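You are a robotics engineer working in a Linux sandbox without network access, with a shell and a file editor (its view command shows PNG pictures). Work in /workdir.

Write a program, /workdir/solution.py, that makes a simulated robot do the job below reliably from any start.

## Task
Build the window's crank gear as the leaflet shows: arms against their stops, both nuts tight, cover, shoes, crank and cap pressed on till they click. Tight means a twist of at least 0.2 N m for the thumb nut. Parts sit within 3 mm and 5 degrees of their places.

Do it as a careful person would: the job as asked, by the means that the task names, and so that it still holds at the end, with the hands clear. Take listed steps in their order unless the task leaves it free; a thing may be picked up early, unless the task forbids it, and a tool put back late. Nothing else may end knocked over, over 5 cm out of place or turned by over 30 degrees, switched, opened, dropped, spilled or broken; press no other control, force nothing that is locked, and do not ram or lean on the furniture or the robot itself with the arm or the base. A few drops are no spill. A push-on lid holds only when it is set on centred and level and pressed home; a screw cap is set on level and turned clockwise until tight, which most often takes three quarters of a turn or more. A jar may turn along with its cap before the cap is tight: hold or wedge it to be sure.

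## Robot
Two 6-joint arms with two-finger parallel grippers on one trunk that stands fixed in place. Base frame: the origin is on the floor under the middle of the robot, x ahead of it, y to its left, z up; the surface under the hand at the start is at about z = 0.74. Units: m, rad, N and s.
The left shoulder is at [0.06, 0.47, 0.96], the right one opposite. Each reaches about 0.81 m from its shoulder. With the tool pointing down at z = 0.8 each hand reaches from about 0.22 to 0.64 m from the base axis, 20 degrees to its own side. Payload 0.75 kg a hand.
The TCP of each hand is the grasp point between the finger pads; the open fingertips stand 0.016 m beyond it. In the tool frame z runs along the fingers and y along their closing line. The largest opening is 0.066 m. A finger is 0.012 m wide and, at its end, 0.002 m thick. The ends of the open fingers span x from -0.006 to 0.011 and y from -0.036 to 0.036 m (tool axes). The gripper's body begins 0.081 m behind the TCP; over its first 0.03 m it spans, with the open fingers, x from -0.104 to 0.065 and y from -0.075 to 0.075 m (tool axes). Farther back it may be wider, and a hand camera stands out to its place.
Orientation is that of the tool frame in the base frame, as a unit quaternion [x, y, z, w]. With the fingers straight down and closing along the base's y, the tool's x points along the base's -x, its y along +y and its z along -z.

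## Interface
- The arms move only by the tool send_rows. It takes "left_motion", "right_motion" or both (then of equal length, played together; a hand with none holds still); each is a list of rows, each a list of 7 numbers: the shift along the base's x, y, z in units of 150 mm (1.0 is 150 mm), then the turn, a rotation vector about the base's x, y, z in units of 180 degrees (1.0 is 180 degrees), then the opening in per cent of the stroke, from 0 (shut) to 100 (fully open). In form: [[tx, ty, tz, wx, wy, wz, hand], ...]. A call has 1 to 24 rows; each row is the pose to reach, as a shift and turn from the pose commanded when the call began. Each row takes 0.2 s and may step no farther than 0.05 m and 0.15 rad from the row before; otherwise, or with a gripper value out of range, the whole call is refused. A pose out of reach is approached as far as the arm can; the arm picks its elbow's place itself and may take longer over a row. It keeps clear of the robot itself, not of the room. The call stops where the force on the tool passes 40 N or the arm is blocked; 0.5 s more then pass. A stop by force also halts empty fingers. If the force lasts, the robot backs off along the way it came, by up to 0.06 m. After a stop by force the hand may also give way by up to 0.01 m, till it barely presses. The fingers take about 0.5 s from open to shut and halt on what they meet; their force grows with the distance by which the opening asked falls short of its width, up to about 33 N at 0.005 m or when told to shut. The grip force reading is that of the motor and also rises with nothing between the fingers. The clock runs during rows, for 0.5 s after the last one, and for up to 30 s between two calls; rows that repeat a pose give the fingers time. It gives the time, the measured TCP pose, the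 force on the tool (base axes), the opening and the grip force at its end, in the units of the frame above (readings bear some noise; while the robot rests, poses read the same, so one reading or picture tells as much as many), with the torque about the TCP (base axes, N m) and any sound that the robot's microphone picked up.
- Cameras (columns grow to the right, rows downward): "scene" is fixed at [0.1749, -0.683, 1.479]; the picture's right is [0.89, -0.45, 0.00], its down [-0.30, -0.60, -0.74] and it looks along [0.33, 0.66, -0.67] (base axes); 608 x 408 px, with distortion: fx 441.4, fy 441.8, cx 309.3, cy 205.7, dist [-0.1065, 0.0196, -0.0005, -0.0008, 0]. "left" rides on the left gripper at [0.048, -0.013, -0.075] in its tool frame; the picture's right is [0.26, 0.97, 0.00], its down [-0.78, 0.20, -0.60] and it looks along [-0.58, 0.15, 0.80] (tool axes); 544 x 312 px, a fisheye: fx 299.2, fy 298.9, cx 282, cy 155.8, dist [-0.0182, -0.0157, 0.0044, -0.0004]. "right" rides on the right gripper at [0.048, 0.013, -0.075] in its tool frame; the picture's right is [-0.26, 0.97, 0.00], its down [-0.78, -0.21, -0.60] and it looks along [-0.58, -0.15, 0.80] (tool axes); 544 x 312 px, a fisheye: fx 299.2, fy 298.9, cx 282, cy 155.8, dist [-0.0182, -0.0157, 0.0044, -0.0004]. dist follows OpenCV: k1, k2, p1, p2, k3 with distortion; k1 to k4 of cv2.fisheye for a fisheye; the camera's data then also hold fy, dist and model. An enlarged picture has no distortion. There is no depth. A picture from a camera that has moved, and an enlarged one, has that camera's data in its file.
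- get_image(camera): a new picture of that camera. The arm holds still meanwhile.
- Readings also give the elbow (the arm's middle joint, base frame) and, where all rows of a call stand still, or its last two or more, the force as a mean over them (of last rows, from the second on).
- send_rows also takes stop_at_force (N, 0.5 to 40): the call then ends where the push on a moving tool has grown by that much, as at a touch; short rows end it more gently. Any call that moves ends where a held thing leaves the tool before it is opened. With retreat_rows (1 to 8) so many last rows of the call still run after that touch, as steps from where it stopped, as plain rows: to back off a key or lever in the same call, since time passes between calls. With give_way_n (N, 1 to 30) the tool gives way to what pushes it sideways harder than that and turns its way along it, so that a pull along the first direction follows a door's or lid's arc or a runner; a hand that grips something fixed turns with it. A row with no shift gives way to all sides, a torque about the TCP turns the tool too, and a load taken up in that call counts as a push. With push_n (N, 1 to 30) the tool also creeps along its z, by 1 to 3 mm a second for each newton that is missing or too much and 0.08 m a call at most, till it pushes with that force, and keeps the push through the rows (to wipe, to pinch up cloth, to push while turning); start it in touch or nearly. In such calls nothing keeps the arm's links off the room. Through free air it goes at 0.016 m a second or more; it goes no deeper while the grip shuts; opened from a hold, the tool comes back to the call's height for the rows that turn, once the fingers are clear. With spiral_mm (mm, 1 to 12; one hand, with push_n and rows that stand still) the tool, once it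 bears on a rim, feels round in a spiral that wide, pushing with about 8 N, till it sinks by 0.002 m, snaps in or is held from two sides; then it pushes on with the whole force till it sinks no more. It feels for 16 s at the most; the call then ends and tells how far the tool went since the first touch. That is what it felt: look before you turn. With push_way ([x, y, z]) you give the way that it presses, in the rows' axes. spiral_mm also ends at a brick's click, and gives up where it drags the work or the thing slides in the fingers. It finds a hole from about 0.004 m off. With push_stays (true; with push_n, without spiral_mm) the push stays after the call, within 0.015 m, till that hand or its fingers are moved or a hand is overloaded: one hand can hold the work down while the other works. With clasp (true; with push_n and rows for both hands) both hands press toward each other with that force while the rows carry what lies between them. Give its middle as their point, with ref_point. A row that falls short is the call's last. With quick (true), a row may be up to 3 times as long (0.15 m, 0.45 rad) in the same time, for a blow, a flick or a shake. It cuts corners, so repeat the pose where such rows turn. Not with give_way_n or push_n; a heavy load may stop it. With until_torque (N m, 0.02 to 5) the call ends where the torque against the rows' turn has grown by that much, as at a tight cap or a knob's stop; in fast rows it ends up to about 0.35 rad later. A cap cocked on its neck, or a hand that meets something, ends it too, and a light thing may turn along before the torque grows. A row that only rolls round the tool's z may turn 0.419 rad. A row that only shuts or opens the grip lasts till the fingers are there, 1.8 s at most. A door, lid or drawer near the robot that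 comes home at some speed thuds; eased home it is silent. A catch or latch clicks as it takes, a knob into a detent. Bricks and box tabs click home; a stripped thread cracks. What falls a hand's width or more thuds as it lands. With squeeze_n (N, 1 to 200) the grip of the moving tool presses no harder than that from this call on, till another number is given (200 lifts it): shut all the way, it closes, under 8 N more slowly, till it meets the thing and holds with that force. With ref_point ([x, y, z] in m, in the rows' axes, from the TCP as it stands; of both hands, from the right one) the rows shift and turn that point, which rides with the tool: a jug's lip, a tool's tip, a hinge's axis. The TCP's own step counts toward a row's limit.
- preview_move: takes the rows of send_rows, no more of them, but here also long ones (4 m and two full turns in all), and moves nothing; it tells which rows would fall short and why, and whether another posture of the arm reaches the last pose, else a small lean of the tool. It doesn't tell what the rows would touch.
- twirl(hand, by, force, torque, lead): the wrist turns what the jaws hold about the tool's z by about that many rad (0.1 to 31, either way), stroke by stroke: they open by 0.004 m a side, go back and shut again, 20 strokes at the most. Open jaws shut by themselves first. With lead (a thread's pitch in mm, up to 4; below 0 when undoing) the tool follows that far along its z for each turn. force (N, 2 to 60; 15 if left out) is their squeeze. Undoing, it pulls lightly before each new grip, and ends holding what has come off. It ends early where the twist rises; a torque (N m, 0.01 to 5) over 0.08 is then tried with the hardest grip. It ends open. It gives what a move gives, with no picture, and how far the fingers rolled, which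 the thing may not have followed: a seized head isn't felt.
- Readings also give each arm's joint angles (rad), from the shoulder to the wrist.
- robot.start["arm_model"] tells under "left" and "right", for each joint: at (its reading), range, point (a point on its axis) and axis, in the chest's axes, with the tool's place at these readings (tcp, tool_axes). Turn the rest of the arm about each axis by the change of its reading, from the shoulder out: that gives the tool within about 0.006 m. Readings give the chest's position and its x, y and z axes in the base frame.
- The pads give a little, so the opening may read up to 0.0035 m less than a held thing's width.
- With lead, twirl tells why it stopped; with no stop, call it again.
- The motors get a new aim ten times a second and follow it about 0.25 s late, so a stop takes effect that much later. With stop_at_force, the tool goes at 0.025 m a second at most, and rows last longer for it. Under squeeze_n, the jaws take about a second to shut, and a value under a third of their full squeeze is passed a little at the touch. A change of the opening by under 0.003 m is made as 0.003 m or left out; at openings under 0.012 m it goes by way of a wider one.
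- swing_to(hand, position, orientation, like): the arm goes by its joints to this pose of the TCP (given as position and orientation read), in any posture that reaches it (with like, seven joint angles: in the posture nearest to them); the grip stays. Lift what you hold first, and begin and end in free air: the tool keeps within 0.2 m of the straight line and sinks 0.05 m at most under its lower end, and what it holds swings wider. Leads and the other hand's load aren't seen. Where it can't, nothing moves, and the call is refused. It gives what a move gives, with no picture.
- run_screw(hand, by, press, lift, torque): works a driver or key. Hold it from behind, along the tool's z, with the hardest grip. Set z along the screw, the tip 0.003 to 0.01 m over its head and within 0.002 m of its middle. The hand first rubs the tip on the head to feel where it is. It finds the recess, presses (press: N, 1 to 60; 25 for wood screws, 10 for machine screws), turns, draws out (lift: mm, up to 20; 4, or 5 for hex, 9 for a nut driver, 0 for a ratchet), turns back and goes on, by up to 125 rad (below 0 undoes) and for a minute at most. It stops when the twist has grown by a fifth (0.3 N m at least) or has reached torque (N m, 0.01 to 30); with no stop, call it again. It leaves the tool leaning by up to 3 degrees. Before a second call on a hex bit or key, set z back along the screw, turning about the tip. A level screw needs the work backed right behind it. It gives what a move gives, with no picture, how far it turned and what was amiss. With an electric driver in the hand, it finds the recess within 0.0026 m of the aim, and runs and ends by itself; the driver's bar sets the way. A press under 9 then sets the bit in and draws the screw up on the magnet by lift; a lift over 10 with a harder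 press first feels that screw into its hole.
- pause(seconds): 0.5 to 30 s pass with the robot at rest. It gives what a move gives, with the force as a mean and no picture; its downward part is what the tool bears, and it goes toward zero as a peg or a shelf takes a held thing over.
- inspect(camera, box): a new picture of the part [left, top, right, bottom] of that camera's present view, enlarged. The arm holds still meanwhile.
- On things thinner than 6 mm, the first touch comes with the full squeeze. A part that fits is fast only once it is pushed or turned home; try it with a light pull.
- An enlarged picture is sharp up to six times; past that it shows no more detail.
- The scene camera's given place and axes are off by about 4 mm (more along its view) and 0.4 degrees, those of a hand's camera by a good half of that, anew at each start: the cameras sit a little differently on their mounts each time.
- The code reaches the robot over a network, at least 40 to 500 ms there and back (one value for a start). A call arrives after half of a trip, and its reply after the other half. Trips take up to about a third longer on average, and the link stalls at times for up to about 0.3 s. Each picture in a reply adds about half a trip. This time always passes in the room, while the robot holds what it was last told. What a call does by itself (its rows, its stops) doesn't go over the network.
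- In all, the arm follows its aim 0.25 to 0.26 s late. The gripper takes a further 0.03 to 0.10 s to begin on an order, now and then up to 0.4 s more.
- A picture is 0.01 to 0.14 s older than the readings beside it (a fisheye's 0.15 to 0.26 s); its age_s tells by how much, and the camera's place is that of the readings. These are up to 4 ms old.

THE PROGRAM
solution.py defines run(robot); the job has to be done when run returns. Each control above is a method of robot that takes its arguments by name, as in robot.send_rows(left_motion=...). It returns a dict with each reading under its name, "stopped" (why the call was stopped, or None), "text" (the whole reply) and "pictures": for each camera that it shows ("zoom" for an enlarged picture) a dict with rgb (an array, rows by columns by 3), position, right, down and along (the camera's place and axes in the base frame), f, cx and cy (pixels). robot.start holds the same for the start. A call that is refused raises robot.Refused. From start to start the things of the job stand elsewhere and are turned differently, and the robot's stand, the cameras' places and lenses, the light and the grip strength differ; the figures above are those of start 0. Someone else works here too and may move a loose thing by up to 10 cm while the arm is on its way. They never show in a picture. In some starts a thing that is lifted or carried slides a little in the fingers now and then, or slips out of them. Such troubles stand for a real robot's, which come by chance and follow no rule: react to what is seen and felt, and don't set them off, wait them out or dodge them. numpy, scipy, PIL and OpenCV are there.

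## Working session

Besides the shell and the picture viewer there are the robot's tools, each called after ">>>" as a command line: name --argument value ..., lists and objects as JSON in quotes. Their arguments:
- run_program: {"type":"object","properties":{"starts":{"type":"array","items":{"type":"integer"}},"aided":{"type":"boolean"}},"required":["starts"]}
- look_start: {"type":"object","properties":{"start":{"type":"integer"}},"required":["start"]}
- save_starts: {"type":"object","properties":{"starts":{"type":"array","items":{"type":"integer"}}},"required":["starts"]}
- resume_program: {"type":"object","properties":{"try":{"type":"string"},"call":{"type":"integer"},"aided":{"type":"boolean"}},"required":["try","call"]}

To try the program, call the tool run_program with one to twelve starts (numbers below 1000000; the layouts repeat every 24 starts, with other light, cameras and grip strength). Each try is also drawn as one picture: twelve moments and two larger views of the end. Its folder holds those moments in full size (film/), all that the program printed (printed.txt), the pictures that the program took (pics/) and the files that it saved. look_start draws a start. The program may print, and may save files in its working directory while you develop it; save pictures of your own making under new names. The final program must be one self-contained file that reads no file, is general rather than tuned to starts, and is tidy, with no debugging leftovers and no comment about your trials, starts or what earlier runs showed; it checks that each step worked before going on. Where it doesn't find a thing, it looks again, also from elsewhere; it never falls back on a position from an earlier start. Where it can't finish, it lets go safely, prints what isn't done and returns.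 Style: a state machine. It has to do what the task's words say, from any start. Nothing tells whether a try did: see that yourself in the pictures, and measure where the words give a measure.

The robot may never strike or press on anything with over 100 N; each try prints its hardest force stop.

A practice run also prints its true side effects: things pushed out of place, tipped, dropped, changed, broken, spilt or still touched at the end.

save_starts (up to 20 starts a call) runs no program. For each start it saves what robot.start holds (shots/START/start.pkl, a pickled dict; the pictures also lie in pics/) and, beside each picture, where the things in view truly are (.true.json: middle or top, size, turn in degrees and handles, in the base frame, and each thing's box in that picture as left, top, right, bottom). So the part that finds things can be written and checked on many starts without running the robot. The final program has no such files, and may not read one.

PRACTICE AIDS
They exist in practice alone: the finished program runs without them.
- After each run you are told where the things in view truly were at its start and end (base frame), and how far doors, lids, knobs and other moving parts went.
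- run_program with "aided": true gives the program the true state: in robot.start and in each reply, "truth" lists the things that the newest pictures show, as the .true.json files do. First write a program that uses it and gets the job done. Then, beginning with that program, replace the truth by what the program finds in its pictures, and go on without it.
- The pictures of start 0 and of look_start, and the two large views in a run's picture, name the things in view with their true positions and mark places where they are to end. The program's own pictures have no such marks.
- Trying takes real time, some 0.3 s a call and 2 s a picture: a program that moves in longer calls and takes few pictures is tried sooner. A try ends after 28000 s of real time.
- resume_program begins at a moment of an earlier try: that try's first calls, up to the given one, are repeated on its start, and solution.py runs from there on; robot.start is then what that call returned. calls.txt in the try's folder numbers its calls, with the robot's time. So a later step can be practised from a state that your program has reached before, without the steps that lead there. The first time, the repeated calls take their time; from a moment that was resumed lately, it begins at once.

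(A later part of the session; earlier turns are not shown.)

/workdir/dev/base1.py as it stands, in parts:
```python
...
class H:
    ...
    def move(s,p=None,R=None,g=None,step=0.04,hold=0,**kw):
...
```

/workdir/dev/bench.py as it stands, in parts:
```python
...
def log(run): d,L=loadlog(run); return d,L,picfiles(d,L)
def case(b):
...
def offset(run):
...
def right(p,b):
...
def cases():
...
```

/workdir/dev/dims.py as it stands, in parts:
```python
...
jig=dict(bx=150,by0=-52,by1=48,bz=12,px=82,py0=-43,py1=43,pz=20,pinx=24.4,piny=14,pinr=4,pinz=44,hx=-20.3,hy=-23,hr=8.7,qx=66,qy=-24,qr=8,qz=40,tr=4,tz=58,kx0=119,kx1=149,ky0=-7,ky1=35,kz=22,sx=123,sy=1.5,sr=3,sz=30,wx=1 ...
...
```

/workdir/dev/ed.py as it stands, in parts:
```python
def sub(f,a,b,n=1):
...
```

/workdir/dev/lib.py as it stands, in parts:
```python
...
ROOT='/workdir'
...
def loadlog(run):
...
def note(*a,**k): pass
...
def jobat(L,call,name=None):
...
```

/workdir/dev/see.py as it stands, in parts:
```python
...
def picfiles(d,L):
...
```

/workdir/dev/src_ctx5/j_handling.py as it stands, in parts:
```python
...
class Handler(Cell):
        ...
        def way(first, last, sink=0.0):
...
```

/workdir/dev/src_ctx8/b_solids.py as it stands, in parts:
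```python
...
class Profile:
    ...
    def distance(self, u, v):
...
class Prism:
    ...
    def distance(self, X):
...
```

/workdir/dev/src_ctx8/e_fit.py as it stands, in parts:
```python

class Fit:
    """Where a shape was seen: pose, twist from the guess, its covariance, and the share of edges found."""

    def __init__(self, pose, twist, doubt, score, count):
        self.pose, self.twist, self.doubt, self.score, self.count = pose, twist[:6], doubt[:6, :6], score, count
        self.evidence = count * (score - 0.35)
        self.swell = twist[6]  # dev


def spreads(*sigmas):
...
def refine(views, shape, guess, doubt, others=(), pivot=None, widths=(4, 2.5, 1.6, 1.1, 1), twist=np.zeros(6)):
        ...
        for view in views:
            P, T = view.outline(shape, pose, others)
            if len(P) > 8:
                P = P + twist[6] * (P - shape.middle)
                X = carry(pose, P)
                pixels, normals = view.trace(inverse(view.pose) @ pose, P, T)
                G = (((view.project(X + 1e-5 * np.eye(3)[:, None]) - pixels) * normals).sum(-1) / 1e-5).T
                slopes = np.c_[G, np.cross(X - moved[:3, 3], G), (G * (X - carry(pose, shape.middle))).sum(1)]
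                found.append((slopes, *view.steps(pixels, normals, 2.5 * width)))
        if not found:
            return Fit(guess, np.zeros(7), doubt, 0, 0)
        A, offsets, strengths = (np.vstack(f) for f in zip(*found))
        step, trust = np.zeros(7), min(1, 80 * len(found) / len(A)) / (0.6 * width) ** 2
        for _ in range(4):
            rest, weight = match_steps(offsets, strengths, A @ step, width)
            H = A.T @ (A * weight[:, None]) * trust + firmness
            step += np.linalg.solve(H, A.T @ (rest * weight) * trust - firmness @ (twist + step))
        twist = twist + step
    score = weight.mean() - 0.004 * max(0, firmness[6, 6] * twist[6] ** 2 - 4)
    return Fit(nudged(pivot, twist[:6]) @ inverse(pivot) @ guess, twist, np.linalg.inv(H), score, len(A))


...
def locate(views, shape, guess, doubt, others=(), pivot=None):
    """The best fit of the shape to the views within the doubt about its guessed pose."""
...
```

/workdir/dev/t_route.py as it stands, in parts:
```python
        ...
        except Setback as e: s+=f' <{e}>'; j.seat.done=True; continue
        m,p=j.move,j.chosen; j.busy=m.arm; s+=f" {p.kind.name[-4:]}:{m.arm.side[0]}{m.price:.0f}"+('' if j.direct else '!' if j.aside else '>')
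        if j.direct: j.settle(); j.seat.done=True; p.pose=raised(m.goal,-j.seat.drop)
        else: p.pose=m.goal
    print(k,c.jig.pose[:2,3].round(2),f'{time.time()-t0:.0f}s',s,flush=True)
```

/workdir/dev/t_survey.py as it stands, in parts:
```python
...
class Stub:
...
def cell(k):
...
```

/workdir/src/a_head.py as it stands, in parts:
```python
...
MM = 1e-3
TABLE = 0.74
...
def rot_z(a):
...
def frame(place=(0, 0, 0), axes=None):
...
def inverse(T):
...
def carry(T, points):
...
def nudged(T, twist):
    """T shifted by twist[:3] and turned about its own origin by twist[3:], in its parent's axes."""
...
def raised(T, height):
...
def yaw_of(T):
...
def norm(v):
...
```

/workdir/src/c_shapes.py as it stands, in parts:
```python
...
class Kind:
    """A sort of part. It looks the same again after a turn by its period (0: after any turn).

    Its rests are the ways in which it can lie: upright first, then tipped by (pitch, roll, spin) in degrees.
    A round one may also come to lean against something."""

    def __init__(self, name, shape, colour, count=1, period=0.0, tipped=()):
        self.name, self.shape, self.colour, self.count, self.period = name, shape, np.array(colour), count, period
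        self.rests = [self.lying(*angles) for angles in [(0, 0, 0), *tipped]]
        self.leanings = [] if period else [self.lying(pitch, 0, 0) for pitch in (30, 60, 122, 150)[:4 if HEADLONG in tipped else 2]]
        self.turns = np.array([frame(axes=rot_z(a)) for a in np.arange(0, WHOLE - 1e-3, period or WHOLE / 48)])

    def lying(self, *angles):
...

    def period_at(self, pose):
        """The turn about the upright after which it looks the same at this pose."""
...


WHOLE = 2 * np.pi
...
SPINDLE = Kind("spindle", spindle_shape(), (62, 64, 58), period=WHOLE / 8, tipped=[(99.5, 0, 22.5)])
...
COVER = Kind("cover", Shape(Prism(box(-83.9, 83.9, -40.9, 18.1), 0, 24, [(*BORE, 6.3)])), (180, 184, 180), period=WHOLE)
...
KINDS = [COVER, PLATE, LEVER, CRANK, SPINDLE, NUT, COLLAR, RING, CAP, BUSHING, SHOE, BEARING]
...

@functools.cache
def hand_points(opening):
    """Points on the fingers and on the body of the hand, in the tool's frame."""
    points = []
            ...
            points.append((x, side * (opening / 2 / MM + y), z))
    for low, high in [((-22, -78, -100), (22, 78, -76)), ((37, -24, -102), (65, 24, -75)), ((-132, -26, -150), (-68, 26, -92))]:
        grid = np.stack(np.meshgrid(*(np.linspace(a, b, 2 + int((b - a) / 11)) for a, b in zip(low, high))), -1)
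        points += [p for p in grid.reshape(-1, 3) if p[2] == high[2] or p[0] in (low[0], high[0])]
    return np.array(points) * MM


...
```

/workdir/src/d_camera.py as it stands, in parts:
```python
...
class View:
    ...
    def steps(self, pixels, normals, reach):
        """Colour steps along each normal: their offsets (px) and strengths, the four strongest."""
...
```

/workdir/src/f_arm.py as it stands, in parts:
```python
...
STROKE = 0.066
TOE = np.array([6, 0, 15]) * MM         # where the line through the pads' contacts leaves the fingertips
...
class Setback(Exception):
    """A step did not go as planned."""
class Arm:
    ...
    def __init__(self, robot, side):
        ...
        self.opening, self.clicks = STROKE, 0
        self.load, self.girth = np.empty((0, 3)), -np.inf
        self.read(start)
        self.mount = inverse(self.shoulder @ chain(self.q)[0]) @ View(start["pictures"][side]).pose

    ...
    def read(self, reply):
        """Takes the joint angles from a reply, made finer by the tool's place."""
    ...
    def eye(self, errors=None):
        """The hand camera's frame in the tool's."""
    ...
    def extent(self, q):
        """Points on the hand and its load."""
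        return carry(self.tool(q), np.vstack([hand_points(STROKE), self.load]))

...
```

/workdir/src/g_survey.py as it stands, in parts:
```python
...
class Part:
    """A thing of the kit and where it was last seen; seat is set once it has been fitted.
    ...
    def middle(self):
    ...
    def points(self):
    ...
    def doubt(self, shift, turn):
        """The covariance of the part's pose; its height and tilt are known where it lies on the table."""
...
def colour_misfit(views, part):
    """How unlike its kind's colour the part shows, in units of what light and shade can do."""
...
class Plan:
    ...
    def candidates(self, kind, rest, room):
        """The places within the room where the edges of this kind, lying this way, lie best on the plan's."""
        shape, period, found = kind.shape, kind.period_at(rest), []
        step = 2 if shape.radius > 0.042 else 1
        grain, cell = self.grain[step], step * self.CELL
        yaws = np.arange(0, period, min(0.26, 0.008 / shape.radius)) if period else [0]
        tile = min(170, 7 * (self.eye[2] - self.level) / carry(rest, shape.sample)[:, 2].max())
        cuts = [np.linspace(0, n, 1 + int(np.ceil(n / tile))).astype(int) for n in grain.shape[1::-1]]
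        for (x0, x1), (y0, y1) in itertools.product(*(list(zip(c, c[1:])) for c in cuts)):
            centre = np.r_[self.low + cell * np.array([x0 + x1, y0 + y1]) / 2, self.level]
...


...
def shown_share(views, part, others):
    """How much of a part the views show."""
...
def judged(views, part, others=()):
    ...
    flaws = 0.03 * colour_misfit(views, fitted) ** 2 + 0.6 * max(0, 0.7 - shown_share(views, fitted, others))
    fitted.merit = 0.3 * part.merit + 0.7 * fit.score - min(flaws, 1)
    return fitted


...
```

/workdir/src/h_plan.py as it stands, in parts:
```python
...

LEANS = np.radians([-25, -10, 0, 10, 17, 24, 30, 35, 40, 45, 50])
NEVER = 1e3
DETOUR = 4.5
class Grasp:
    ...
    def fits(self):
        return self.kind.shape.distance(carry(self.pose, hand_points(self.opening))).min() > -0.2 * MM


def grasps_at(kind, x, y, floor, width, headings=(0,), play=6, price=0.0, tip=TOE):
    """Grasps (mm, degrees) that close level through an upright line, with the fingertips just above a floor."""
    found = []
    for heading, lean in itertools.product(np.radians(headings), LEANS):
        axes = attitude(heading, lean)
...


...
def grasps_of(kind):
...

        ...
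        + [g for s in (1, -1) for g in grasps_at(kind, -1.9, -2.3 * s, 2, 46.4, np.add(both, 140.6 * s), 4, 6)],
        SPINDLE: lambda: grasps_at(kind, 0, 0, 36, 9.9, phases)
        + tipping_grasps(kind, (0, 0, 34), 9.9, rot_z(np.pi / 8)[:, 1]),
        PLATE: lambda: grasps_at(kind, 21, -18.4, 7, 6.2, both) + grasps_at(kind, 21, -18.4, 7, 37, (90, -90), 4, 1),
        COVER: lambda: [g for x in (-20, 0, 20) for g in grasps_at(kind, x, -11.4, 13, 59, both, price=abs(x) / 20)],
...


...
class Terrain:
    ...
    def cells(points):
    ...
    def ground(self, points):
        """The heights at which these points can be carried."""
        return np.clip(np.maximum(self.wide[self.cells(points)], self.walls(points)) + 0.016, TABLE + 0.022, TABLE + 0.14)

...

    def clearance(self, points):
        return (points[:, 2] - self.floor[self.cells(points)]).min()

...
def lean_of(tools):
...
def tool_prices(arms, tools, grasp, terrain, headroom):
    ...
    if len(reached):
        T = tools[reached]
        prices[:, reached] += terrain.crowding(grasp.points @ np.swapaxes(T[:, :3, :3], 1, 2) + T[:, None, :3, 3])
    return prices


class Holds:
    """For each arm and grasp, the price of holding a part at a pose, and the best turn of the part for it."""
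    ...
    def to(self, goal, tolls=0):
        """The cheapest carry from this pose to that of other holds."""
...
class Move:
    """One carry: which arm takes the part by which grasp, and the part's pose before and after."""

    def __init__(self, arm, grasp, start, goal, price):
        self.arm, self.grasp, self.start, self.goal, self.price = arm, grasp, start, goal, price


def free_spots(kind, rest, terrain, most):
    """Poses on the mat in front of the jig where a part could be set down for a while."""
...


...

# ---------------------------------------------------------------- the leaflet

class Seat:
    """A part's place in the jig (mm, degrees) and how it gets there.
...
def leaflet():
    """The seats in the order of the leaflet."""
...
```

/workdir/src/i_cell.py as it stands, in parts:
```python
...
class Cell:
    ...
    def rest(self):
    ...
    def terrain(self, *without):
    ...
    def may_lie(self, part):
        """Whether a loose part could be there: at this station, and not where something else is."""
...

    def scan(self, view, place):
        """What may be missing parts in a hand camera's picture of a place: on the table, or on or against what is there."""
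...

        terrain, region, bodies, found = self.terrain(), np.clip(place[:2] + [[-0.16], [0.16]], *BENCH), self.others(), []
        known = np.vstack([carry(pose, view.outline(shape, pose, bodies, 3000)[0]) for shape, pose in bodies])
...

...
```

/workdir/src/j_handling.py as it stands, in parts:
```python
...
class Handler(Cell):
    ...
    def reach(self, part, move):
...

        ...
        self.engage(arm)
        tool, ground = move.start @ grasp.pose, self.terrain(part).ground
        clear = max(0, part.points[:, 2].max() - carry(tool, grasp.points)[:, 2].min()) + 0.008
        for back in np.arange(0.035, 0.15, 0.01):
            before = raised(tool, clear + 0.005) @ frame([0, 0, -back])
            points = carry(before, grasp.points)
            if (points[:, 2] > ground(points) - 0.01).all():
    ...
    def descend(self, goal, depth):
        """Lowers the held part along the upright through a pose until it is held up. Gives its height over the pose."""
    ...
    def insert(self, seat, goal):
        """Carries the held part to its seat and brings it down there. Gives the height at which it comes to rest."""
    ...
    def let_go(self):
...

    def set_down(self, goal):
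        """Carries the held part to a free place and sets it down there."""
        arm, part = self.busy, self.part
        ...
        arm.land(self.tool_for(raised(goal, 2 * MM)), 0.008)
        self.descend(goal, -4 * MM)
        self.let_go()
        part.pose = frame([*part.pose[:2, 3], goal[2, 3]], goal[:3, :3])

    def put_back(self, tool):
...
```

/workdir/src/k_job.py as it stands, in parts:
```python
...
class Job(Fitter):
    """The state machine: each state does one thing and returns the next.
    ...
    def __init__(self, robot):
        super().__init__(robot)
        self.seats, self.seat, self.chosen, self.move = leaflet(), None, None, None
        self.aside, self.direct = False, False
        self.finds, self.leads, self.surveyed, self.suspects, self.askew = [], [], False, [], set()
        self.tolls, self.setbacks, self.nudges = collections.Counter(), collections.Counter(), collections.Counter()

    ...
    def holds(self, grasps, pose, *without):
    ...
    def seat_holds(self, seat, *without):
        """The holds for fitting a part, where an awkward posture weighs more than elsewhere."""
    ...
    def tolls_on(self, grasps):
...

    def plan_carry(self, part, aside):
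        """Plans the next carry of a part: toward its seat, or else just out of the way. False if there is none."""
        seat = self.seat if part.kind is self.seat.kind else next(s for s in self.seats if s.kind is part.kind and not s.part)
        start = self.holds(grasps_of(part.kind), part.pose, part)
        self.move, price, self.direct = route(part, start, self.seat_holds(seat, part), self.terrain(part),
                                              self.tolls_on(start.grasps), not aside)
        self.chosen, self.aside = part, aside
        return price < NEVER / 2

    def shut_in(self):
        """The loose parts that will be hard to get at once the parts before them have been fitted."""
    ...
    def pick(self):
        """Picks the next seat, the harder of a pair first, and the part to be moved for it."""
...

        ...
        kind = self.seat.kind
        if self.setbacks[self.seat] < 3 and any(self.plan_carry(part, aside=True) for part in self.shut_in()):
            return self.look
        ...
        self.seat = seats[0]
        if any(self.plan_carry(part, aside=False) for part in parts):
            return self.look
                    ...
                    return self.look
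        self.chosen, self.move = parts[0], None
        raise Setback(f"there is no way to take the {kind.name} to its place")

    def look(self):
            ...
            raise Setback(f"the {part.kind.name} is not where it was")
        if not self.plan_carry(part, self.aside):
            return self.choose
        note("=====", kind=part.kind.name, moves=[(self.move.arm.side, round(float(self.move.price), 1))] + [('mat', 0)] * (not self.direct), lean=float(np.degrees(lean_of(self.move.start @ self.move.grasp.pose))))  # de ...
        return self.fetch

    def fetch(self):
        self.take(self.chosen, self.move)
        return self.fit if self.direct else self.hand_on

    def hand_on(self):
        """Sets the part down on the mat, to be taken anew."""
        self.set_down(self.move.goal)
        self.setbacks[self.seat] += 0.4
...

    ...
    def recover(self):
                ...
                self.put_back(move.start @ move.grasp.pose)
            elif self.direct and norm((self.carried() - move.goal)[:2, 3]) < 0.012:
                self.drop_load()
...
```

View /tmp/m.png

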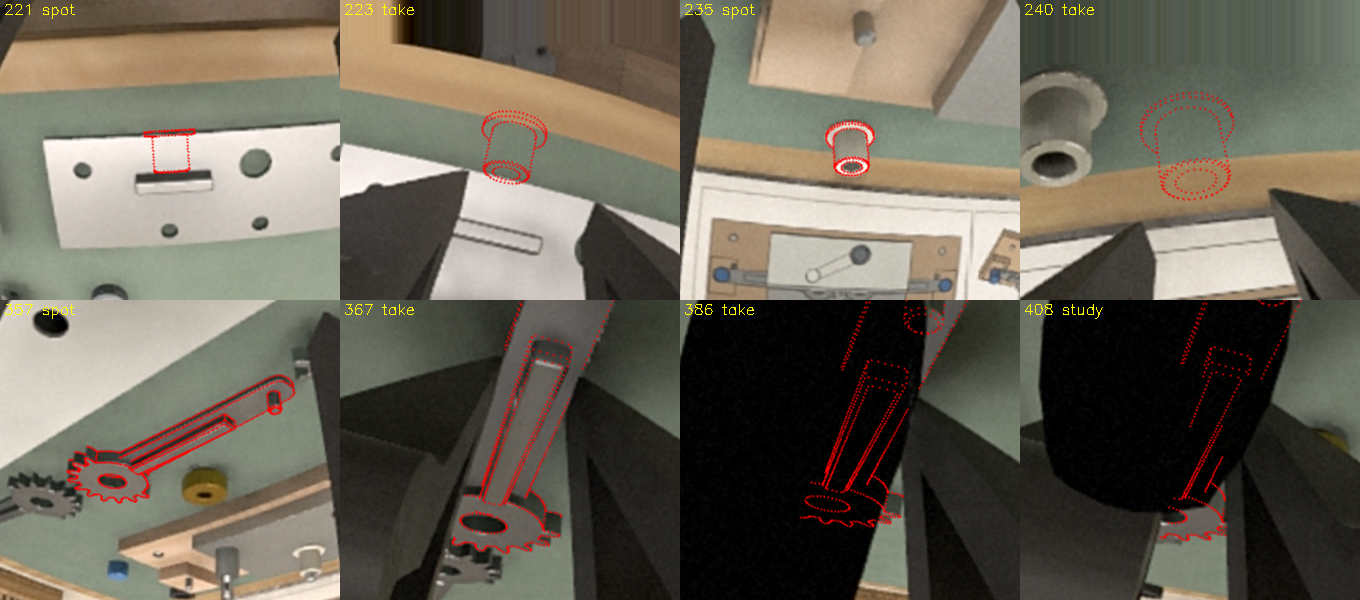

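```bash
cd /workdir/dev && cat > a_tmp.py <<'EOF'
from see import *
d,L=loadlog('024_start34'); P=picfiles(d,L)
for call in (367,386,408):
    n=[e for e in L if e[0]=='note' and e[1].get('call')==call][0][1]; j=jobat(L,call-1); c=n['cam'][:3,3]
    p=min(j.parts,key=lambda p:norm(p.cloud-c).min()); print(call,c.round(3),p.kind.name,p.middle.round(3),round(norm(p.cloud-c).min(),4))
print([(t['name'],t['centre'],t.get('tilt')) for t in L[0][2]['truth'] if 'pinion' in t['name']])
EOF
python a_tmp.py; awk '$1<=75' ../runs/024_start34/notes.txt | grep -E "spot|scan|survey" | cut -c1-150 | head -24
```

```text
367 [0.4  0.03 0.81] spindle [0.4  0.03 0.78] 0.0029
386 [0.4  0.04 0.8 ] spindle [0.4  0.03 0.78] 0.0137
408 [0.4  0.04 0.82] spindle [0.4  0.03 0.78] 0.0146
[('pinion spindle', [0.402, 0.031, 0.776], 0)]
4 @survey
18 12s survey n=12
30 100s spot score=0.43 twist=[0.0 -0.0 0.0 -0.0 0.0 -0.6] misfit=1.77 ev=[-4, 10] flip=True
30 100s scan found=[('bushing', 0.51), ('spacer ring', 0.48), ('cap', 0.46)]
32 133s spot score=0.31 twist=[0.5 -5.0 0.0 -0.1 -0.1 399.9] misfit=2.60 ev=[-9, -4] flip=True
32 133s scan found=[('spacer ring', 0.8), ('cap', 0.63), ('cap', 0.58)]
34 167s spot score=0.83 twist=[-0.7 0.5 0.2 0.7 0.9 -0.0] misfit=0.72 ev=[121] flip=False
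36 170s spot score=0.71 twist=[-0.6 -0.9 -0.0 0.0 0.2 -0.0] misfit=0.39 ev=[32, 27] flip=False
51 205s scan found=[('bushing', 0.57), ('bushing', 0.56), ('bushing', 0.52)]
53 237s spot score=0.80 twist=[-3.0 -14.0 3.0 -4.5 -64.6 9.3] misfit=0.84 ev=[73, 51] flip=False
55 240s scan found=[('toothed arm', 0.4), ('toothed arm', 0.32)]
57 254s scan found=[('toothed arm', 0.33)]
59 265s scan found=[('toothed arm', 0.47)]
61 280s spot score=0.27 twist=[-4.3 1.3 -0.2 0.5 -71.6 166.7] misfit=0.64 ev=[-39] flip=False
61 280s scan found=[('toothed arm', 0.32), ('toothed arm', 0.31)]
63 294s scan found=[('toothed arm', 0.41), ('toothed arm', 0.37), ('toothed arm', 0.3)]
65 312s scan found=[('toothed arm', 0.35), ('toothed arm', 0.34)]
67 328s scan found=[('toothed arm', 0.65), ('toothed arm', 0.56)]
69 335s spot score=0.64 twist=[-0.2 -0.4 -0.2 1.4 1.4 -4.9] misfit=0.88 ev=[145] flip=False
71 338s spot score=0.69 twist=[-0.1 0.6 1.4 -0.2 2.5 -0.2] misfit=0.84 ev=[169] flip=False
75 354s spot score=0.81 twist=[2.9 0.3 0.1 -0.1 -2.3 -0.0] misfit=0.31 ev=[67] flip=False
```

```bash
cd /workdir && cp -r src dev/src_ctx9 && cat dev/ed.py && python - <<'EOF'
import sys; sys.path.insert(0,'dev')
from ed import sub
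sub('src/e_fit.py','''    """Where a shape was seen: pose, twist from the guess, its covariance, and the share of edges found."""

    def __init__(self, pose, twist, doubt, score, count):
        self.pose, self.twist, self.doubt, self.score, self.count = pose, twist[:6], doubt[:6, :6], score, count
        self.evidence = count * (score - 0.35)
''','''    """Where a shape was seen: pose, twist from the guess, its covariance, and the share of edges found.

    Poorest is that share among the edges that run the way in which the fewest were found."""

    def __init__(self, pose, twist, doubt, score=0, poorest=0, count=0):
        self.pose, self.twist, self.doubt, self.score, self.count = pose, twist[:6], doubt[:6, :6], score, count
        self.evidence, self.poorest = count * (score - 0.35), poorest
''')
sub('src/e_fit.py',"found.append((slopes, *view.steps(pixels, normals, 2.5 * width)))","found.append((slopes, normals, *view.steps(pixels, normals, 2.5 * width)))")
sub('src/e_fit.py',"return Fit(guess, np.zeros(7), doubt, 0, 0)","return Fit(guess, np.zeros(7), doubt)")
sub('src/e_fit.py',"A, offsets, strengths = (","A, normals, offsets, strengths = (")
sub('src/e_fit.py',"    return Fit(nudged(pivot, twist[:6]) @ inverse(pivot) @ guess, twist, np.linalg.inv(H), score, len(A))",
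"""    facing = (normals @ COMPASS) ** 6 + 1e-9
    poorest = (weight @ facing / facing.sum(0)).min()
    return Fit(nudged(pivot, twist[:6]) @ inverse(pivot) @ guess, twist, np.linalg.inv(H), score, poorest, len(A))""")
sub('src/e_fit.py','''

class Fit:''','''

COMPASS = np.array([f(np.arange(8) * np.pi / 8) for f in (np.cos, np.sin)])


class Fit:''')
sub('src/g_survey.py',"    fitted.merit = 0.3 * part.merit","    fitted.feat = (part.merit, fit.score, fit.poorest, colour_misfit(views, fitted), shown_share(views, fitted, others), fit.count)  # dev\n    fitted.merit = 0.3 * part.merit")
sub('src/g_survey.py',"        shape, period, found = kind.shape, kind.period_at(rest), []\n","""        shape, period, found = kind.shape, kind.period_at(rest), []
        slimness = (self.eye[2] - self.level) / carry(rest, shape.sample)[:, 2].max()
        if slimness < 1.7:
            return []
""")
sub('src/g_survey.py',"""        tile = min(170, 7 * (self.eye[2] - self.level) / carry(rest, shape.sample)[:, 2].max())
        cuts = [np.linspace(0, n, 1 + int(np.ceil(n / tile))).astype(int) for n in grain.shape[1::-1]]
""","""        cuts = [np.linspace(0, n, 1 + int(np.ceil(n / min(170, 7 * slimness)))).astype(int) for n in grain.shape[1::-1]]
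""")
sub('src/i_cell.py','''    def scan(self, view, place):''','''    def review(self, view, place):
        """Finds anew the loose parts near a place that a picture shows well, and gives up those that have gone."""
        for part in self.parts[:]:
            others = self.others(part)
            if not part.seat and norm(part.points - place).min() < 0.15 and shown_share([view], part, others) > 0.8:
                fit = locate([view], *part.body, part.doubt(0.003, 0.03), others)
                note("review", kind=part.kind.name, score=fit.score, poorest=fit.poorest, twist=fit.twist)  # dev
                if fit.score > 0.55:
                    part.pose = fit.pose
                elif fit.score < 0.35:
                    self.parts.remove(part)

    def scan(self, view, place):''')
sub('src/i_cell.py',"        terrain, region, bodies, found = self.terrain(), np.clip","        self.review(view, place)\n        terrain, region, bodies, found = self.terrain(), np.clip")
EOF
cd dev && cat > a_dump.py <<'EOF'
from bench import *
import lib
def dump(b):
    j,v=case(b); b=(*b[:3],b[3]+offset(b[0]),*b[4:]); allf=[]; rev=[]
    lib.note=lambda tag,*a,**k: rev.append(k) if tag=='review' else None
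    cred=j.credible
    def c2(found,least=0.45): allf[:]=found; return cred(found,2 if least==0.6 else least)
    j.credible=c2; j.scan(v,b[5]); d,L,P=log(b[0])
    tr=[np.array(t['centre'])+offset(b[0]) for t in (P[b[1]][2].get('truth') or [])] if b[1] in P else []
    return b,[(p.kind.name,p.pose,p.feat,right(p,b),bool(j.may_lie(p)),min([norm(p.middle-t) for t in tr] or [1])) for p in allf],rev
if __name__=='__main__':
    with mp.Pool(2) as p: R=p.map(dump,cases(),chunksize=2)
    pickle.dump(R,open('/tmp/dump.pkl','wb'))
EOF
export OMP_NUM_THREADS=1; nohup python a_dump.py > /tmp/dump.out 2>&1 &
```

```text
def sub(f,a,b,n=1):
    f='/workdir/src/'+f if '/' not in f else f
    s=open(f).read(); assert s.count(a)>=1,(f,a[:60]); assert n==0 or s.count(a)==1,('many',f,a[:60]); open(f,'w').write(s.replace(a,b))
```

```bash
cd /workdir && awk '($1>=147 && $1<=171)' runs/024_start26/notes.txt | cut -c1-170; cd dev; python tr.py 024_start26 147 175 pinion; cat /tmp/dump.out
```

```text
147 389s spot score=0.71 twist=[-1.0 0.9 0.5 1.0 0.0 3.9] misfit=0.20 ev=[105] flip=False
147 389s ===== kind=spindle moves=[('left', 0.1), ('mat', 0)] lean=16.96
147 @fetch
150 400s take score=0.74 twist=[1.4 -0.3 -0.4 4.9 6.8 -3.8] swell=-1.7m
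152 403s take score=0.71 twist=[1.4 -0.4 0.1 6.1 5.3 -4.4] swell=-0.5m
157 410s take score=0.72 twist=[1.0 -0.5 0.2 5.7 5.4 -4.0] swell=-0.2m
157 410s landed miss=[-0.1 0.2 0.8]
158 412s closed width=[8.6] want=9.9m
160 414s study score=0.70 twist=[0.6 -0.2 0.2 -1.3 2.2 2.3] lscore=0.70 width=[8.6]
160 @hand_on
162 418s study score=0.61 twist=[0.5 -0.5 0.2 0.4 2.9 3.4] lscore=0.61 width=[8.6]
166 426s down planned=2.0m off=[12.8 -0.6 24.8 -43.9 -29.1 0.7] force=[-1.2 1.2 19.4]
168 @choose
168 @pick
168 @look
171 446s spot score=0.89 twist=[0.5 0.4 0.4 -0.3 -1.4 -0.0] misfit=0.35 ev=[72, 31] flip=False
171 446s ===== kind=collar moves=[('left', 0.0), ('mat', 0)] lean=10.06
171 @fetch
159  spindle [-196.6   26.6   52.     0.     0. ]
160  spindle [-196.6   26.6   53.     0.     0. ]
161  spindle [   4.7 -159.2   60.     0.     1. ]
163  spindle [   6.7 -158.2   60.     0.     3. ]
164  spindle [   8.7 -156.2   60.     0.     5. ]
165  spindle [   9.7 -156.2   60.     0.     7. ]
166  spindle [  10.7 -155.2   60.     0.     8. ]
168  spindle [  51.9 -111.4   19.     0.    90. ]
```

```bash
cd /workdir/dev; python tr.py 024_start26 0 175 cover; cat > a_tmp.py <<'EOF'
from see import *
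d,L=loadlog('024_start26'); j=jobat(L,147,'fetch'); J=inverse(j.jig.pose)
print([(p.kind.name,(carry(J,p.middle)*1e3).round(),round(np.degrees(yaw_of(p.pose)))) for p in j.parts if p.kind is COVER], carry(J,j.move.goal[:3,3]))
EOF
python a_tmp.py
```

```text
0 ar cover [   3.5 -215.2   12.     0.     0. ]
34 ar cover [ -31.4 -175.    12.     0.     0. ]
114 ar cover [ -30.4 -175.    12.     0.     0. ]
164 ar cover [ -30.4 -174.    12.     0.     0. ]
[('cover', array([  10., -210.,   11.]), -90)] [ 0.01 -0.16  0.  ]
```

```bash
cd /workdir/dev; cat > a_tmp.py <<'EOF'
from see import *
for d in sorted(glob.glob(ROOT+'/runs/022*')+glob.glob(ROOT+'/runs/024*')):
    d,L=loadlog(d); known=[[t['name'],np.array(t['centre']),0] for t in L[0][2]['truth']]; out=[]; kind=None
    for e in L:
        if e[0]=='note' and e[2]=='=====': kind=e[1]['kind']
        if e[0]!='note' and e[2].get('truth') and 'left_position' in e[2]:
            H=np.array([e[2]['left_position'],e[2]['right_position']])
            for t in e[2]['truth']:
                c=np.array(t['centre']); ks=[k for k in known if k[0]==t['name']]
                if not ks: known.append([t['name'],c,0]); continue
                k=min(ks,key=lambda k:norm(k[1]-c)); dd=norm(k[1]-c)
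                if dd>0.012 and abs(k[1][2]-c[2])<0.002 and k[1][2]<0.778 and norm(H-c).min()>0.04 and dd<0.115 and not k[2]: out.append(f"{e[3]}:{t['name'][-7:]}({dd*1e3:.0f}mm;at {kind and kind[-6:]})")
                if dd<0.115 or len(ks)==kind_count if False else dd<0.115 or len(ks)==2 or not any(n in t['name'] for n in('bush','arm','ring','shoe','nut')) : k[2]=k[2] or abs(k[1][2]-c[2])>0.004; k[1]=c
                else: known.append([t['name'],c,0])
    print(d[-11:],out[:5])
EOF
sed -i 's/if dd<0.115 or len(ks)==kind_count if False else dd<0.115/if dd<0.115/' a_tmp.py; python a_tmp.py; cat /tmp/dump.out; ls -la /tmp/dump.pkl
```

```text
/022_start0 []
022_start10 []
022_start11 []
/022_start2 []
022_start25 []
022_start28 []
/022_start3 ['39:bearing(31mm;at earing)']
/022_start5 []
/022_start6 []
/022_start7 []
/022_start8 []
/022_start9 []
/024_start0 ['23:r cover(43mm;at None)', '49: collar(46mm;at earing)']
024_start25 ['34:bearing(65mm;at earing)']
024_start26 ['34:r cover(53mm;at earing)']
/024_start3 []
024_start30 ['167:bushing(42mm;at ushing)', '169:bushing(24mm;at ushing)']
024_start32 ['48:er ring(26mm;at earing)']
024_start33 []
024_start34 ['90:er ring(24mm;at earing)', '239:bushing(29mm;at ushing)']
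024_start35 []
/024_start5 []
024_start52 []
/024_start7 ['28:p plate(57mm;at None)']ls: cannot access '/tmp/dump.pkl': No such file or directory
```

```bash
cd /workdir && python - <<'EOF'
import sys; sys.path.insert(0,'dev')
from ed import sub
# ---- hand model: the camera is the arm's own, and finely sampled
sub('src/c_shapes.py','''@functools.cache
def hand_points(opening):
    """Points on the fingers and on the body of the hand, in the tool's frame."""''','''def casing(low, high, step):
    """Points (mm) on those faces of a box on the hand that can come down on something."""
    grid = np.stack(np.meshgrid(*(np.linspace(a, b, 2 + int((b - a) / step)) for a, b in zip(low, high))), -1)
    return [p for p in grid.reshape(-1, 3) if p[2] == high[2] or p[0] in (low[0], high[0])]


def camera_points(outward):
    return np.array(casing((36, -13 * outward - 14, -100), (67, -13 * outward + 14, -73), 6)) * MM


@functools.cache
def hand_points(opening):
    """Points on the fingers and on the body of the hand, in the tool's frame."""''')
sub('src/c_shapes.py','''    for low, high in [((-22, -78, -100), (22, 78, -76)), ((37, -24, -102), (65, 24, -75)), ((-132, -26, -150), (-68, 26, -92))]:
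        grid = np.stack(np.meshgrid(*(np.linspace(a, b, 2 + int((b - a) / 11)) for a, b in zip(low, high))), -1)
        points += [p for p in grid.reshape(-1, 3) if p[2] == high[2] or p[0] in (low[0], high[0])]
    return np.array(points) * MM
''','''    return np.array(points + casing((-22, -78, -100), (22, 78, -76), 10) + casing((-132, -26, -150), (-68, 26, -92), 11)) * MM
''')
sub('src/f_arm.py',"        self.load, self.girth = np.empty((0, 3)), -np.inf\n","        self.camera, self.load, self.girth = camera_points(self.outward), np.empty((0, 3)), -np.inf\n")
sub('src/f_arm.py',"np.vstack([hand_points(STROKE), self.load])","np.vstack([hand_points(STROKE), self.camera, self.load])")
sub('src/h_plan.py',"        return self.kind.shape.distance(carry(self.pose, hand_points(self.opening))).min() > -0.2 * MM",
"""        points = np.vstack([hand_points(self.opening), camera_points(1), camera_points(-1)])
        return self.kind.shape.distance(carry(self.pose, points)).min() > -0.2 * MM""")
sub('src/h_plan.py','''        T = tools[reached]
        prices[:, reached] += terrain.crowding(grasp.points @ np.swapaxes(T[:, :3, :3], 1, 2) + T[:, None, :3, 3])
    return prices
''','''        axes, places = np.swapaxes(tools[reached, :3, :3], 1, 2), tools[reached, None, :3, 3]
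        crowding = terrain.crowding(grasp.points @ axes + places)
        for row, arm in zip(prices, arms):
            sight = np.outer([0.85, 0.7, 0.55, 0.4], arm.mount[:3, 3]) @ axes + places
            row[reached] += np.maximum(crowding, terrain.crowding(arm.camera @ axes + places)) + 3 * terrain.cuts(sight)
    return prices
''')
sub('src/h_plan.py','''    def clearance(self, points):''','''    def cuts(self, lines):
        """Whether something stands in these lines of sight."""
        return (lines[..., 2] < self.heights[-1][self.cells(lines)]).any(-1)

    def clearance(self, points):''')
sub('src/h_plan.py',"TABLE + 0.022, TABLE + 0.14)","TABLE + 0.029, TABLE + 0.14)")
sub('src/j_handling.py',"""        tool, ground = move.start @ grasp.pose, self.terrain(part).ground
        clear = max(0, part.points[:, 2].max() - carry(tool, grasp.points)[:, 2].min()) + 0.008
""","""        tool, ground, hand = move.start @ grasp.pose, self.terrain(part).ground, np.vstack([grasp.points, arm.camera])
        clear = max(0, part.points[:, 2].max() - carry(tool, hand)[:, 2].min()) + 0.008
""")
sub('src/j_handling.py',"points = carry(before, grasp.points)","points = carry(before, hand)")
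EOF
grep -n "hand_points\|\.points\b" src/*.py | grep -v "part.points\|p.points" ; cat dev/t_survey.py | head -40; ls /tmp/*.pkl
```

```text
src/c_shapes.py:124:def hand_points(opening):
src/c_shapes.py:135:FINGER_POINTS = int((hand_points(0)[:, 2] > -0.06).sum())
src/f_arm.py:224:        return carry(self.tool(q), np.vstack([hand_points(STROKE), self.camera, self.load]))
src/h_plan.py:21:        self.points = np.vstack([hand_points(width), hand_points(self.opening)[:FINGER_POINTS]])
src/h_plan.py:25:        points = np.vstack([hand_points(self.opening), camera_points(1), camera_points(-1)])
src/h_plan.py:34:        below = (tip @ axes.T)[2] - (hand_points(0)[:FINGER_POINTS] @ axes.T)[:, 2].min()
from lib import *
from dims import NAMES
N2={'bushing':BUSHING,'arm':LEVER,'ring':RING,'bearing':BEARING,'spindle':SPINDLE,'plate':PLATE,'collar':COLLAR,'shoe':SHOE,'nut':NUT,'cover':COVER,'crank':CRANK}
def truth(k):
    return [(N2[NAMES[t['name']]],t) for t in json.load(open(f'/workdir/shots/{k}/pics/000_scene.true.json'))['things'] if t['name'] in NAMES]
def tiles(k):
    d,L=loadlog(f'010_start{k}'); return [logview(d,e) for e in L if e[0]=='inspect' and e[1]['camera']=='scene']
class Stub:
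    def __init__(s,k): s.start=pickle.load(open(f'/workdir/shots/{k}/start.pkl','rb'))
    def get_image(s,camera):
        p=dict(s.e[2]['pictures'][camera]); p['rgb']=cv2.imread(s.e[2]['file'])[...,::-1]; return dict(pictures={camera:p})
def cell(k):
    c=Cell(Stub(k)); J,P=pickle.load(open(f'/tmp/sv{k}.pkl','rb')); c.jig=Part(JIG,J); c.robot.get_image=lambda camera:c.robot.start; c.find_board(); del c.robot.get_image; KN={q.name:q for q in KINDS}; c.parts=[Part(KN[n],p,m) for n,p,m in P]; return c
if __name__=='__main__':
  for k in map(int,sys.argv[1:]):
    t0=time.time(); plan=Plan(tiles(k),BENCH); T=truth(k); c=Cell(Stub(k)); c.find_jig(plan); leads=c.find_parts(plan); s=str([(q.name,[round(float(min(norm(l[:2]-t["centre"][:2]) for l in leads)),2) for r,t in T if r is q]) for q in c.missing()])
    for p in c.parts:
        d=min([norm(p.middle[:2]-t['centre'][:2]) for q,t in T if q is p.kind]+[9]); s+=f' {p.kind.name[-5:]}:{p.merit:.2f}'+('' if d<.02 else f'X{(p.middle-c.jig.pose[:3,3])[:2].round(2)}')
    print(k,len(c.parts),f'{time.time()-t0:.0f}s',s); pickle.dump((c.jig.pose,[(p.kind.name,p.pose,p.merit) for p in c.parts]),open(f'/tmp/sv{k}.pkl','wb'))
/tmp/log.pkl
/tmp/sv0.pkl
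/tmp/sv1.pkl
/tmp/sv10.pkl
/tmp/sv2.pkl
/tmp/sv3.pkl
/tmp/sv4.pkl
/tmp/sv5.pkl
/tmp/sv6.pkl
/tmp/sv7.pkl
/tmp/sv8.pkl
/tmp/sv9.pkl
/tmp/takes.pkl
```

```bash
cd /workdir && python - <<'EOF'
import sys; sys.path.insert(0,'dev')
from ed import sub
sub('src/c_shapes.py','''    A round one may also come to lean against something."""''','''    A round one may also come to lean against something, and falls into each rest from a landing that is tipped farther."""''')
sub('src/c_shapes.py','''        self.rests = [self.lying(*angles) for angles in [(0, 0, 0), *tipped]]
''','''        self.rests = [self.lying(*angles) for angles in [(0, 0, 0), *tipped]]
        self.landings = self.rests if period else [self.lying(pitch, 0, 0) for pitch in (26, 108, 180)[:len(self.rests)]]
''')
sub('src/h_plan.py','''def grasps_at(kind, x, y, floor, width, headings=(0,), play=6, price=0.0, tip=TOE):''','''def grasps_at(kind, x, y, floor, width, headings=(0,), play=6, price=0.0, tip=TOE, leans=LEANS):''')
sub('src/h_plan.py',"itertools.product(np.radians(headings), LEANS):","itertools.product(np.radians(headings), np.radians(leans)):")
sub('src/h_plan.py',"LEANS = np.radians([-25, -10, 0, 10, 17, 24, 30, 35, 40, 45, 50])","LEANS = (-25, -10, 0, 10, 17, 24, 30, 35, 40, 45, 50)")
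sub('src/h_plan.py','''grasps_at(kind, 0, 0, 36, 9.9, phases)
''','''grasps_at(kind, 0, 0, 36, 9.9, phases)
        + grasps_at(kind, 0, 0, 42, 9.9, [22.5], price=4, leans=(-44, -47, -50, -53))
''')
s=open('src/h_plan.py').read()
a,b=s.index('def free_spots'),s.index('\n\n# ---------------------------------------------------------------- the leaflet')
s=s[:a]+'''def free_spots(kind, way, terrain, shunned):
    """Frames on the mat in front of the jig where a part could be set down this way, away from the shunned places."""
    spots, period = [], kind.period_at(way)
    for x, y, yaw in np.random.default_rng(0).uniform([-0.22, -0.235, 0], [0.22, -0.065, period], (1500, 3)):
        spot = terrain.jig @ frame([x, y, 0], rot_z(yaw)) @ frame(-carry(way, kind.shape.middle) * [1, 1, 0])
        points = carry(spot @ way, kind.shape.sample)
        across, along, _ = carry(inverse(terrain.jig), points).T
        if (along.min() > -0.255 and np.abs(across).max() < 0.27 and not terrain.heights[-1][terrain.cells(points)].any()
                and all(norm(points - place).min() > 0.09 for place in shunned)):
            spots.append(spot)
            if len(spots) == (60 if period else 30):
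                break
    return spots


def route(part, start, goal, terrain, tolls, shunned=()):
    """The first of the carries that take a part from its holds to those of its seat, and the price of them all.

    That carry ends on the mat where the part has to be turned, tipped, handed to the other arm or taken from a shunned place."""
    def stop(spot, landing, rest):
        arrival = Holds(start.arms, start.grasps, spot @ landing, terrain)
        return arrival, arrival if rest is landing else Holds(start.arms, start.grasps, spot @ rest, terrain), spot @ rest

    kind, move = part.kind, start.to(goal, tolls)
    if not shunned and move.price < DETOUR + 1.5:
        return move, move.price
    ways = [kind.rests[:1] * 2] if part.pose[2, 2] > 0.95 else zip(kind.landings, kind.rests)
    stops = [stop(spot, *way) for way in ways for spot in free_spots(kind, way[0], terrain, shunned)]
    nodes = [(start, start, None), *stops, (goal, goal, None)]
    arrivals, departures = (np.array([node[k].prices.ravel() for node in nodes]) for k in (0, 1))
    hops = np.array([(arrivals + row).min(1) for row in departures + np.ravel(tolls)]) + DETOUR
    hops[:, 1:-1] += [3 * DETOUR * (kind is SPINDLE and rest[2, 2] > 0.95) for _, _, rest in stops]
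    hops[0, -1] += NEVER * bool(shunned)
    totals, onward = dijkstra(hops.T, indices=len(nodes) - 1, return_predecessors=True)
    move = start.to(nodes[onward[0]][0], tolls)
    move.rest = nodes[onward[0]][2]
    return move, totals[0] - DETOUR
'''+s[b:]
open('src/h_plan.py','w').write(s)
sub('src/h_plan.py','''    """One carry: which arm takes the part by which grasp, and the part's pose before and after."""
''','''    """One carry: which arm takes the part by which grasp, and the part's pose before and after.

    One that ends on the mat has a rest: the pose in which the part will lie once it is let go."""
''')
sub('src/h_plan.py',"self.price = arm, grasp, start, goal, price\n","self.price, self.rest = arm, grasp, start, goal, price, None\n")
# ---- job
sub('src/k_job.py',"        self.aside, self.direct = False, False\n","")
sub('src/k_job.py',"        self.seats, self.seat, self.chosen, self.move = leaflet(), None, None, None\n","        self.seats, self.seat, self.chosen, self.move, self.shunned = leaflet(), None, None, None, []\n")
sub('src/k_job.py','''    def plan_carry(self, part, aside):
        """Plans the next carry of a part: toward its seat, or else just out of the way. False if there is none."""''','''    def plan_carry(self, part, *shunned):
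        """Plans the next carry of a part: toward its seat, or else just away from some places. False if there is none."""''')
sub('src/k_job.py','''        self.move, price, self.direct = route(part, start, self.seat_holds(seat, part), self.terrain(part),
                                              self.tolls_on(start.grasps), not aside)
        self.chosen, self.aside = part, aside
        return price < NEVER / 2
''','''        tolls, self.chosen, self.shunned = self.tolls_on(start.grasps), part, shunned
        self.move, price = route(part, start, self.seat_holds(seat, part), self.terrain(part), tolls, shunned)
        return price < NEVER / 2

    def in_the_way(self, part):
        """The loose parts that make it hard to get at this one."""
        def price(*without):
            return self.holds(grasps_of(part.kind), part.pose, part, *without).prices.min()

        near, dear = [p for p in self.parts if p is not part and not p.seat and norm(p.points - part.middle).min() < 0.15], price()
        return [p for p in near if dear > 2 * DETOUR and price(p) < dear - DETOUR * (4 if p.kind is SPINDLE else 1.5)]
''')
sub('src/k_job.py',"any(self.plan_carry(part, aside=True) for part in self.shut_in()):","any(self.plan_carry(part, part.middle) for part in self.shut_in()):")
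s=open('src/k_job.py').read()
a,b=s.index("        if any(self.plan_carry(part, aside=False)"),s.index("        self.chosen, self.move = parts[0], None")
s=s[:a]+'''        for part in parts:
            if any(self.plan_carry(other, part.middle) for other in self.in_the_way(part)) or self.plan_carry(part):
                return self.look
'''+s[b:]
open('src/k_job.py','w').write(s)
sub('src/k_job.py',"self.plan_carry(part, self.aside)","self.plan_carry(part, *self.shunned)")
sub('src/k_job.py',"[('mat', 0)] * (not self.direct)","[('mat', 0)] * (self.move.rest is not None)")
sub('src/k_job.py',"return self.fit if self.direct else self.hand_on","return self.fit if self.move.rest is None else self.hand_on")
sub('src/k_job.py',"self.set_down(self.move.goal)","self.set_down(self.move.goal, self.move.rest)")
sub('src/k_job.py',"elif self.direct and norm(","elif move.rest is None and norm(")
sub('src/j_handling.py','''    def set_down(self, goal):
        """Carries the held part to a free place and sets it down there."""''','''    def set_down(self, goal, rest):
        """Carries the held part to a free place and sets it down there, so that it comes to lie as at a rest."""''')
sub('src/j_handling.py','''        self.descend(goal, -4 * MM)
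        self.let_go()
        part.pose = frame([*part.pose[:2, 3], goal[2, 3]], goal[:3, :3])
''','''        if self.descend(goal, -4 * MM) > 5 * MM:
            raise Setback(f"something lies where the {part.kind.name} was to be set down")
        self.let_go()
        part.pose = frame([*part.pose[:2, 3], rest[2, 3]], rest[:3, :3])
''')
EOF
sed -i "s/('' if j.direct else '!' if j.aside else '>')/('' if m.rest is None else '!' if j.shunned else '>')/; s/if j.direct: j.settle/if m.rest is None: j.settle/; s/else: p.pose=m.goal/else: p.pose=m.rest/" dev/t_route.py; ls -la /tmp/dump.pkl; cat /tmp/dump.out
```

```text
ls: cannot access '/tmp/dump.pkl': No such file or directory
```

```bash
cd /workdir && sed -i 's/for pitch in (26, 108, 180)/for pitch in (26, 104, 180)/' src/c_shapes.py && cat > dev/t_mc.py <<'EOF'
"""t_mc.py N zone kind.. : share of random dropped poses that have a route"""
from t_survey import *
import multiprocessing as mp
cv2.setNumThreads(1)
KN={k.name:k for k in KINDS}
def trial(a):
    seed,kn,ri,zone=a; rng=np.random.default_rng(seed); k=int(rng.integers(0,11)); c=cell(k); j=Job(Stub(k)); j.jig,j.parts,j.board=c.jig,c.parts,c.board; kind=KN[kn]
    for s in j.seats:
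        ps=[p for p in j.parts if p.kind is s.kind and not p.seat]
        if s.kind is kind: j.seat=s; break
        if ps: p=ps[0]; p.pose=j.jig.pose@s.pose; p.seat=s; s.part=p
        s.done=True
    j.parts=[p for p in j.parts if p.kind is not kind]; t=j.terrain()
    lo,hi={'front':([-.25,-.23],[.25,-.05]),'side':([-.26,-.05],[.26,.05]),'back':([-.25,.05],[.25,.11]),'top':([-.14,-.045],[.14,.045])}[zone]
    for _ in range(3000):
        x,y=rng.uniform(lo,hi); pose=j.jig.pose@frame([x,y,0],rot_z(rng.uniform(0,WHOLE)))@kind.rests[ri]; p=Part(kind,pose)
        if zone=='top':
            f=t.floor[t.cells(p.points)]
            if f.max()-f.min()<0.002: p.pose=raised(pose,f.max()-TABLE); break
        elif t.clearance(p.points)>-0.0006: break
    else: return a,None,0,''
    j.parts.append(p); s=''; t0=time.time(); tot=0
    for _ in range(6):
        try: j.pick()
        except Setback: return a,False,time.time()-t0,s+f' k{k} ({x*1e3:.0f},{y*1e3:.0f}) hold{j.holds(grasps_of(kind),p.pose,p).prices.min():.0f}'
        m=j.move; s+=f" {j.chosen.kind.name[-4:]}:{m.arm.side[0]}{m.price:.0f}({np.degrees(lean_of(m.start@m.grasp.pose)):.0f},{np.degrees(lean_of(m.goal@m.grasp.pose)):.0f})"
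        if m.rest is None: return a,True,time.time()-t0,s
        j.chosen.pose=m.rest
    return a,False,time.time()-t0,s+' LOOP'
if __name__=='__main__':
    n=int(sys.argv[1]); A=[(i,k.name,ri,z) for z in sys.argv[2].split(',') for k in KINDS if any(x in k.name for x in sys.argv[3:]) for ri in range(len(k.rests)) for i in range(n)]
    with mp.Pool(2) as p: R=p.map(trial,A,chunksize=1)
    for key,g in itertools.groupby(R,lambda r:r[0][1:]):
        g=[r for r in g if r[1] is not None]; print(key,f'{sum(r[1] for r in g)}/{len(g)} {np.mean([r[2] for r in g] or [0]):.0f}s', '|'.join(r[3] for r in g if not r[1])[:150],' OK:',[r[3] for r in g if r[1]][:1])
EOF
sleep 200; ls -la /tmp/dump.pkl; ps aux | grep a_dump | head -3 | cut -c1-100
```

```text
(no output)
```

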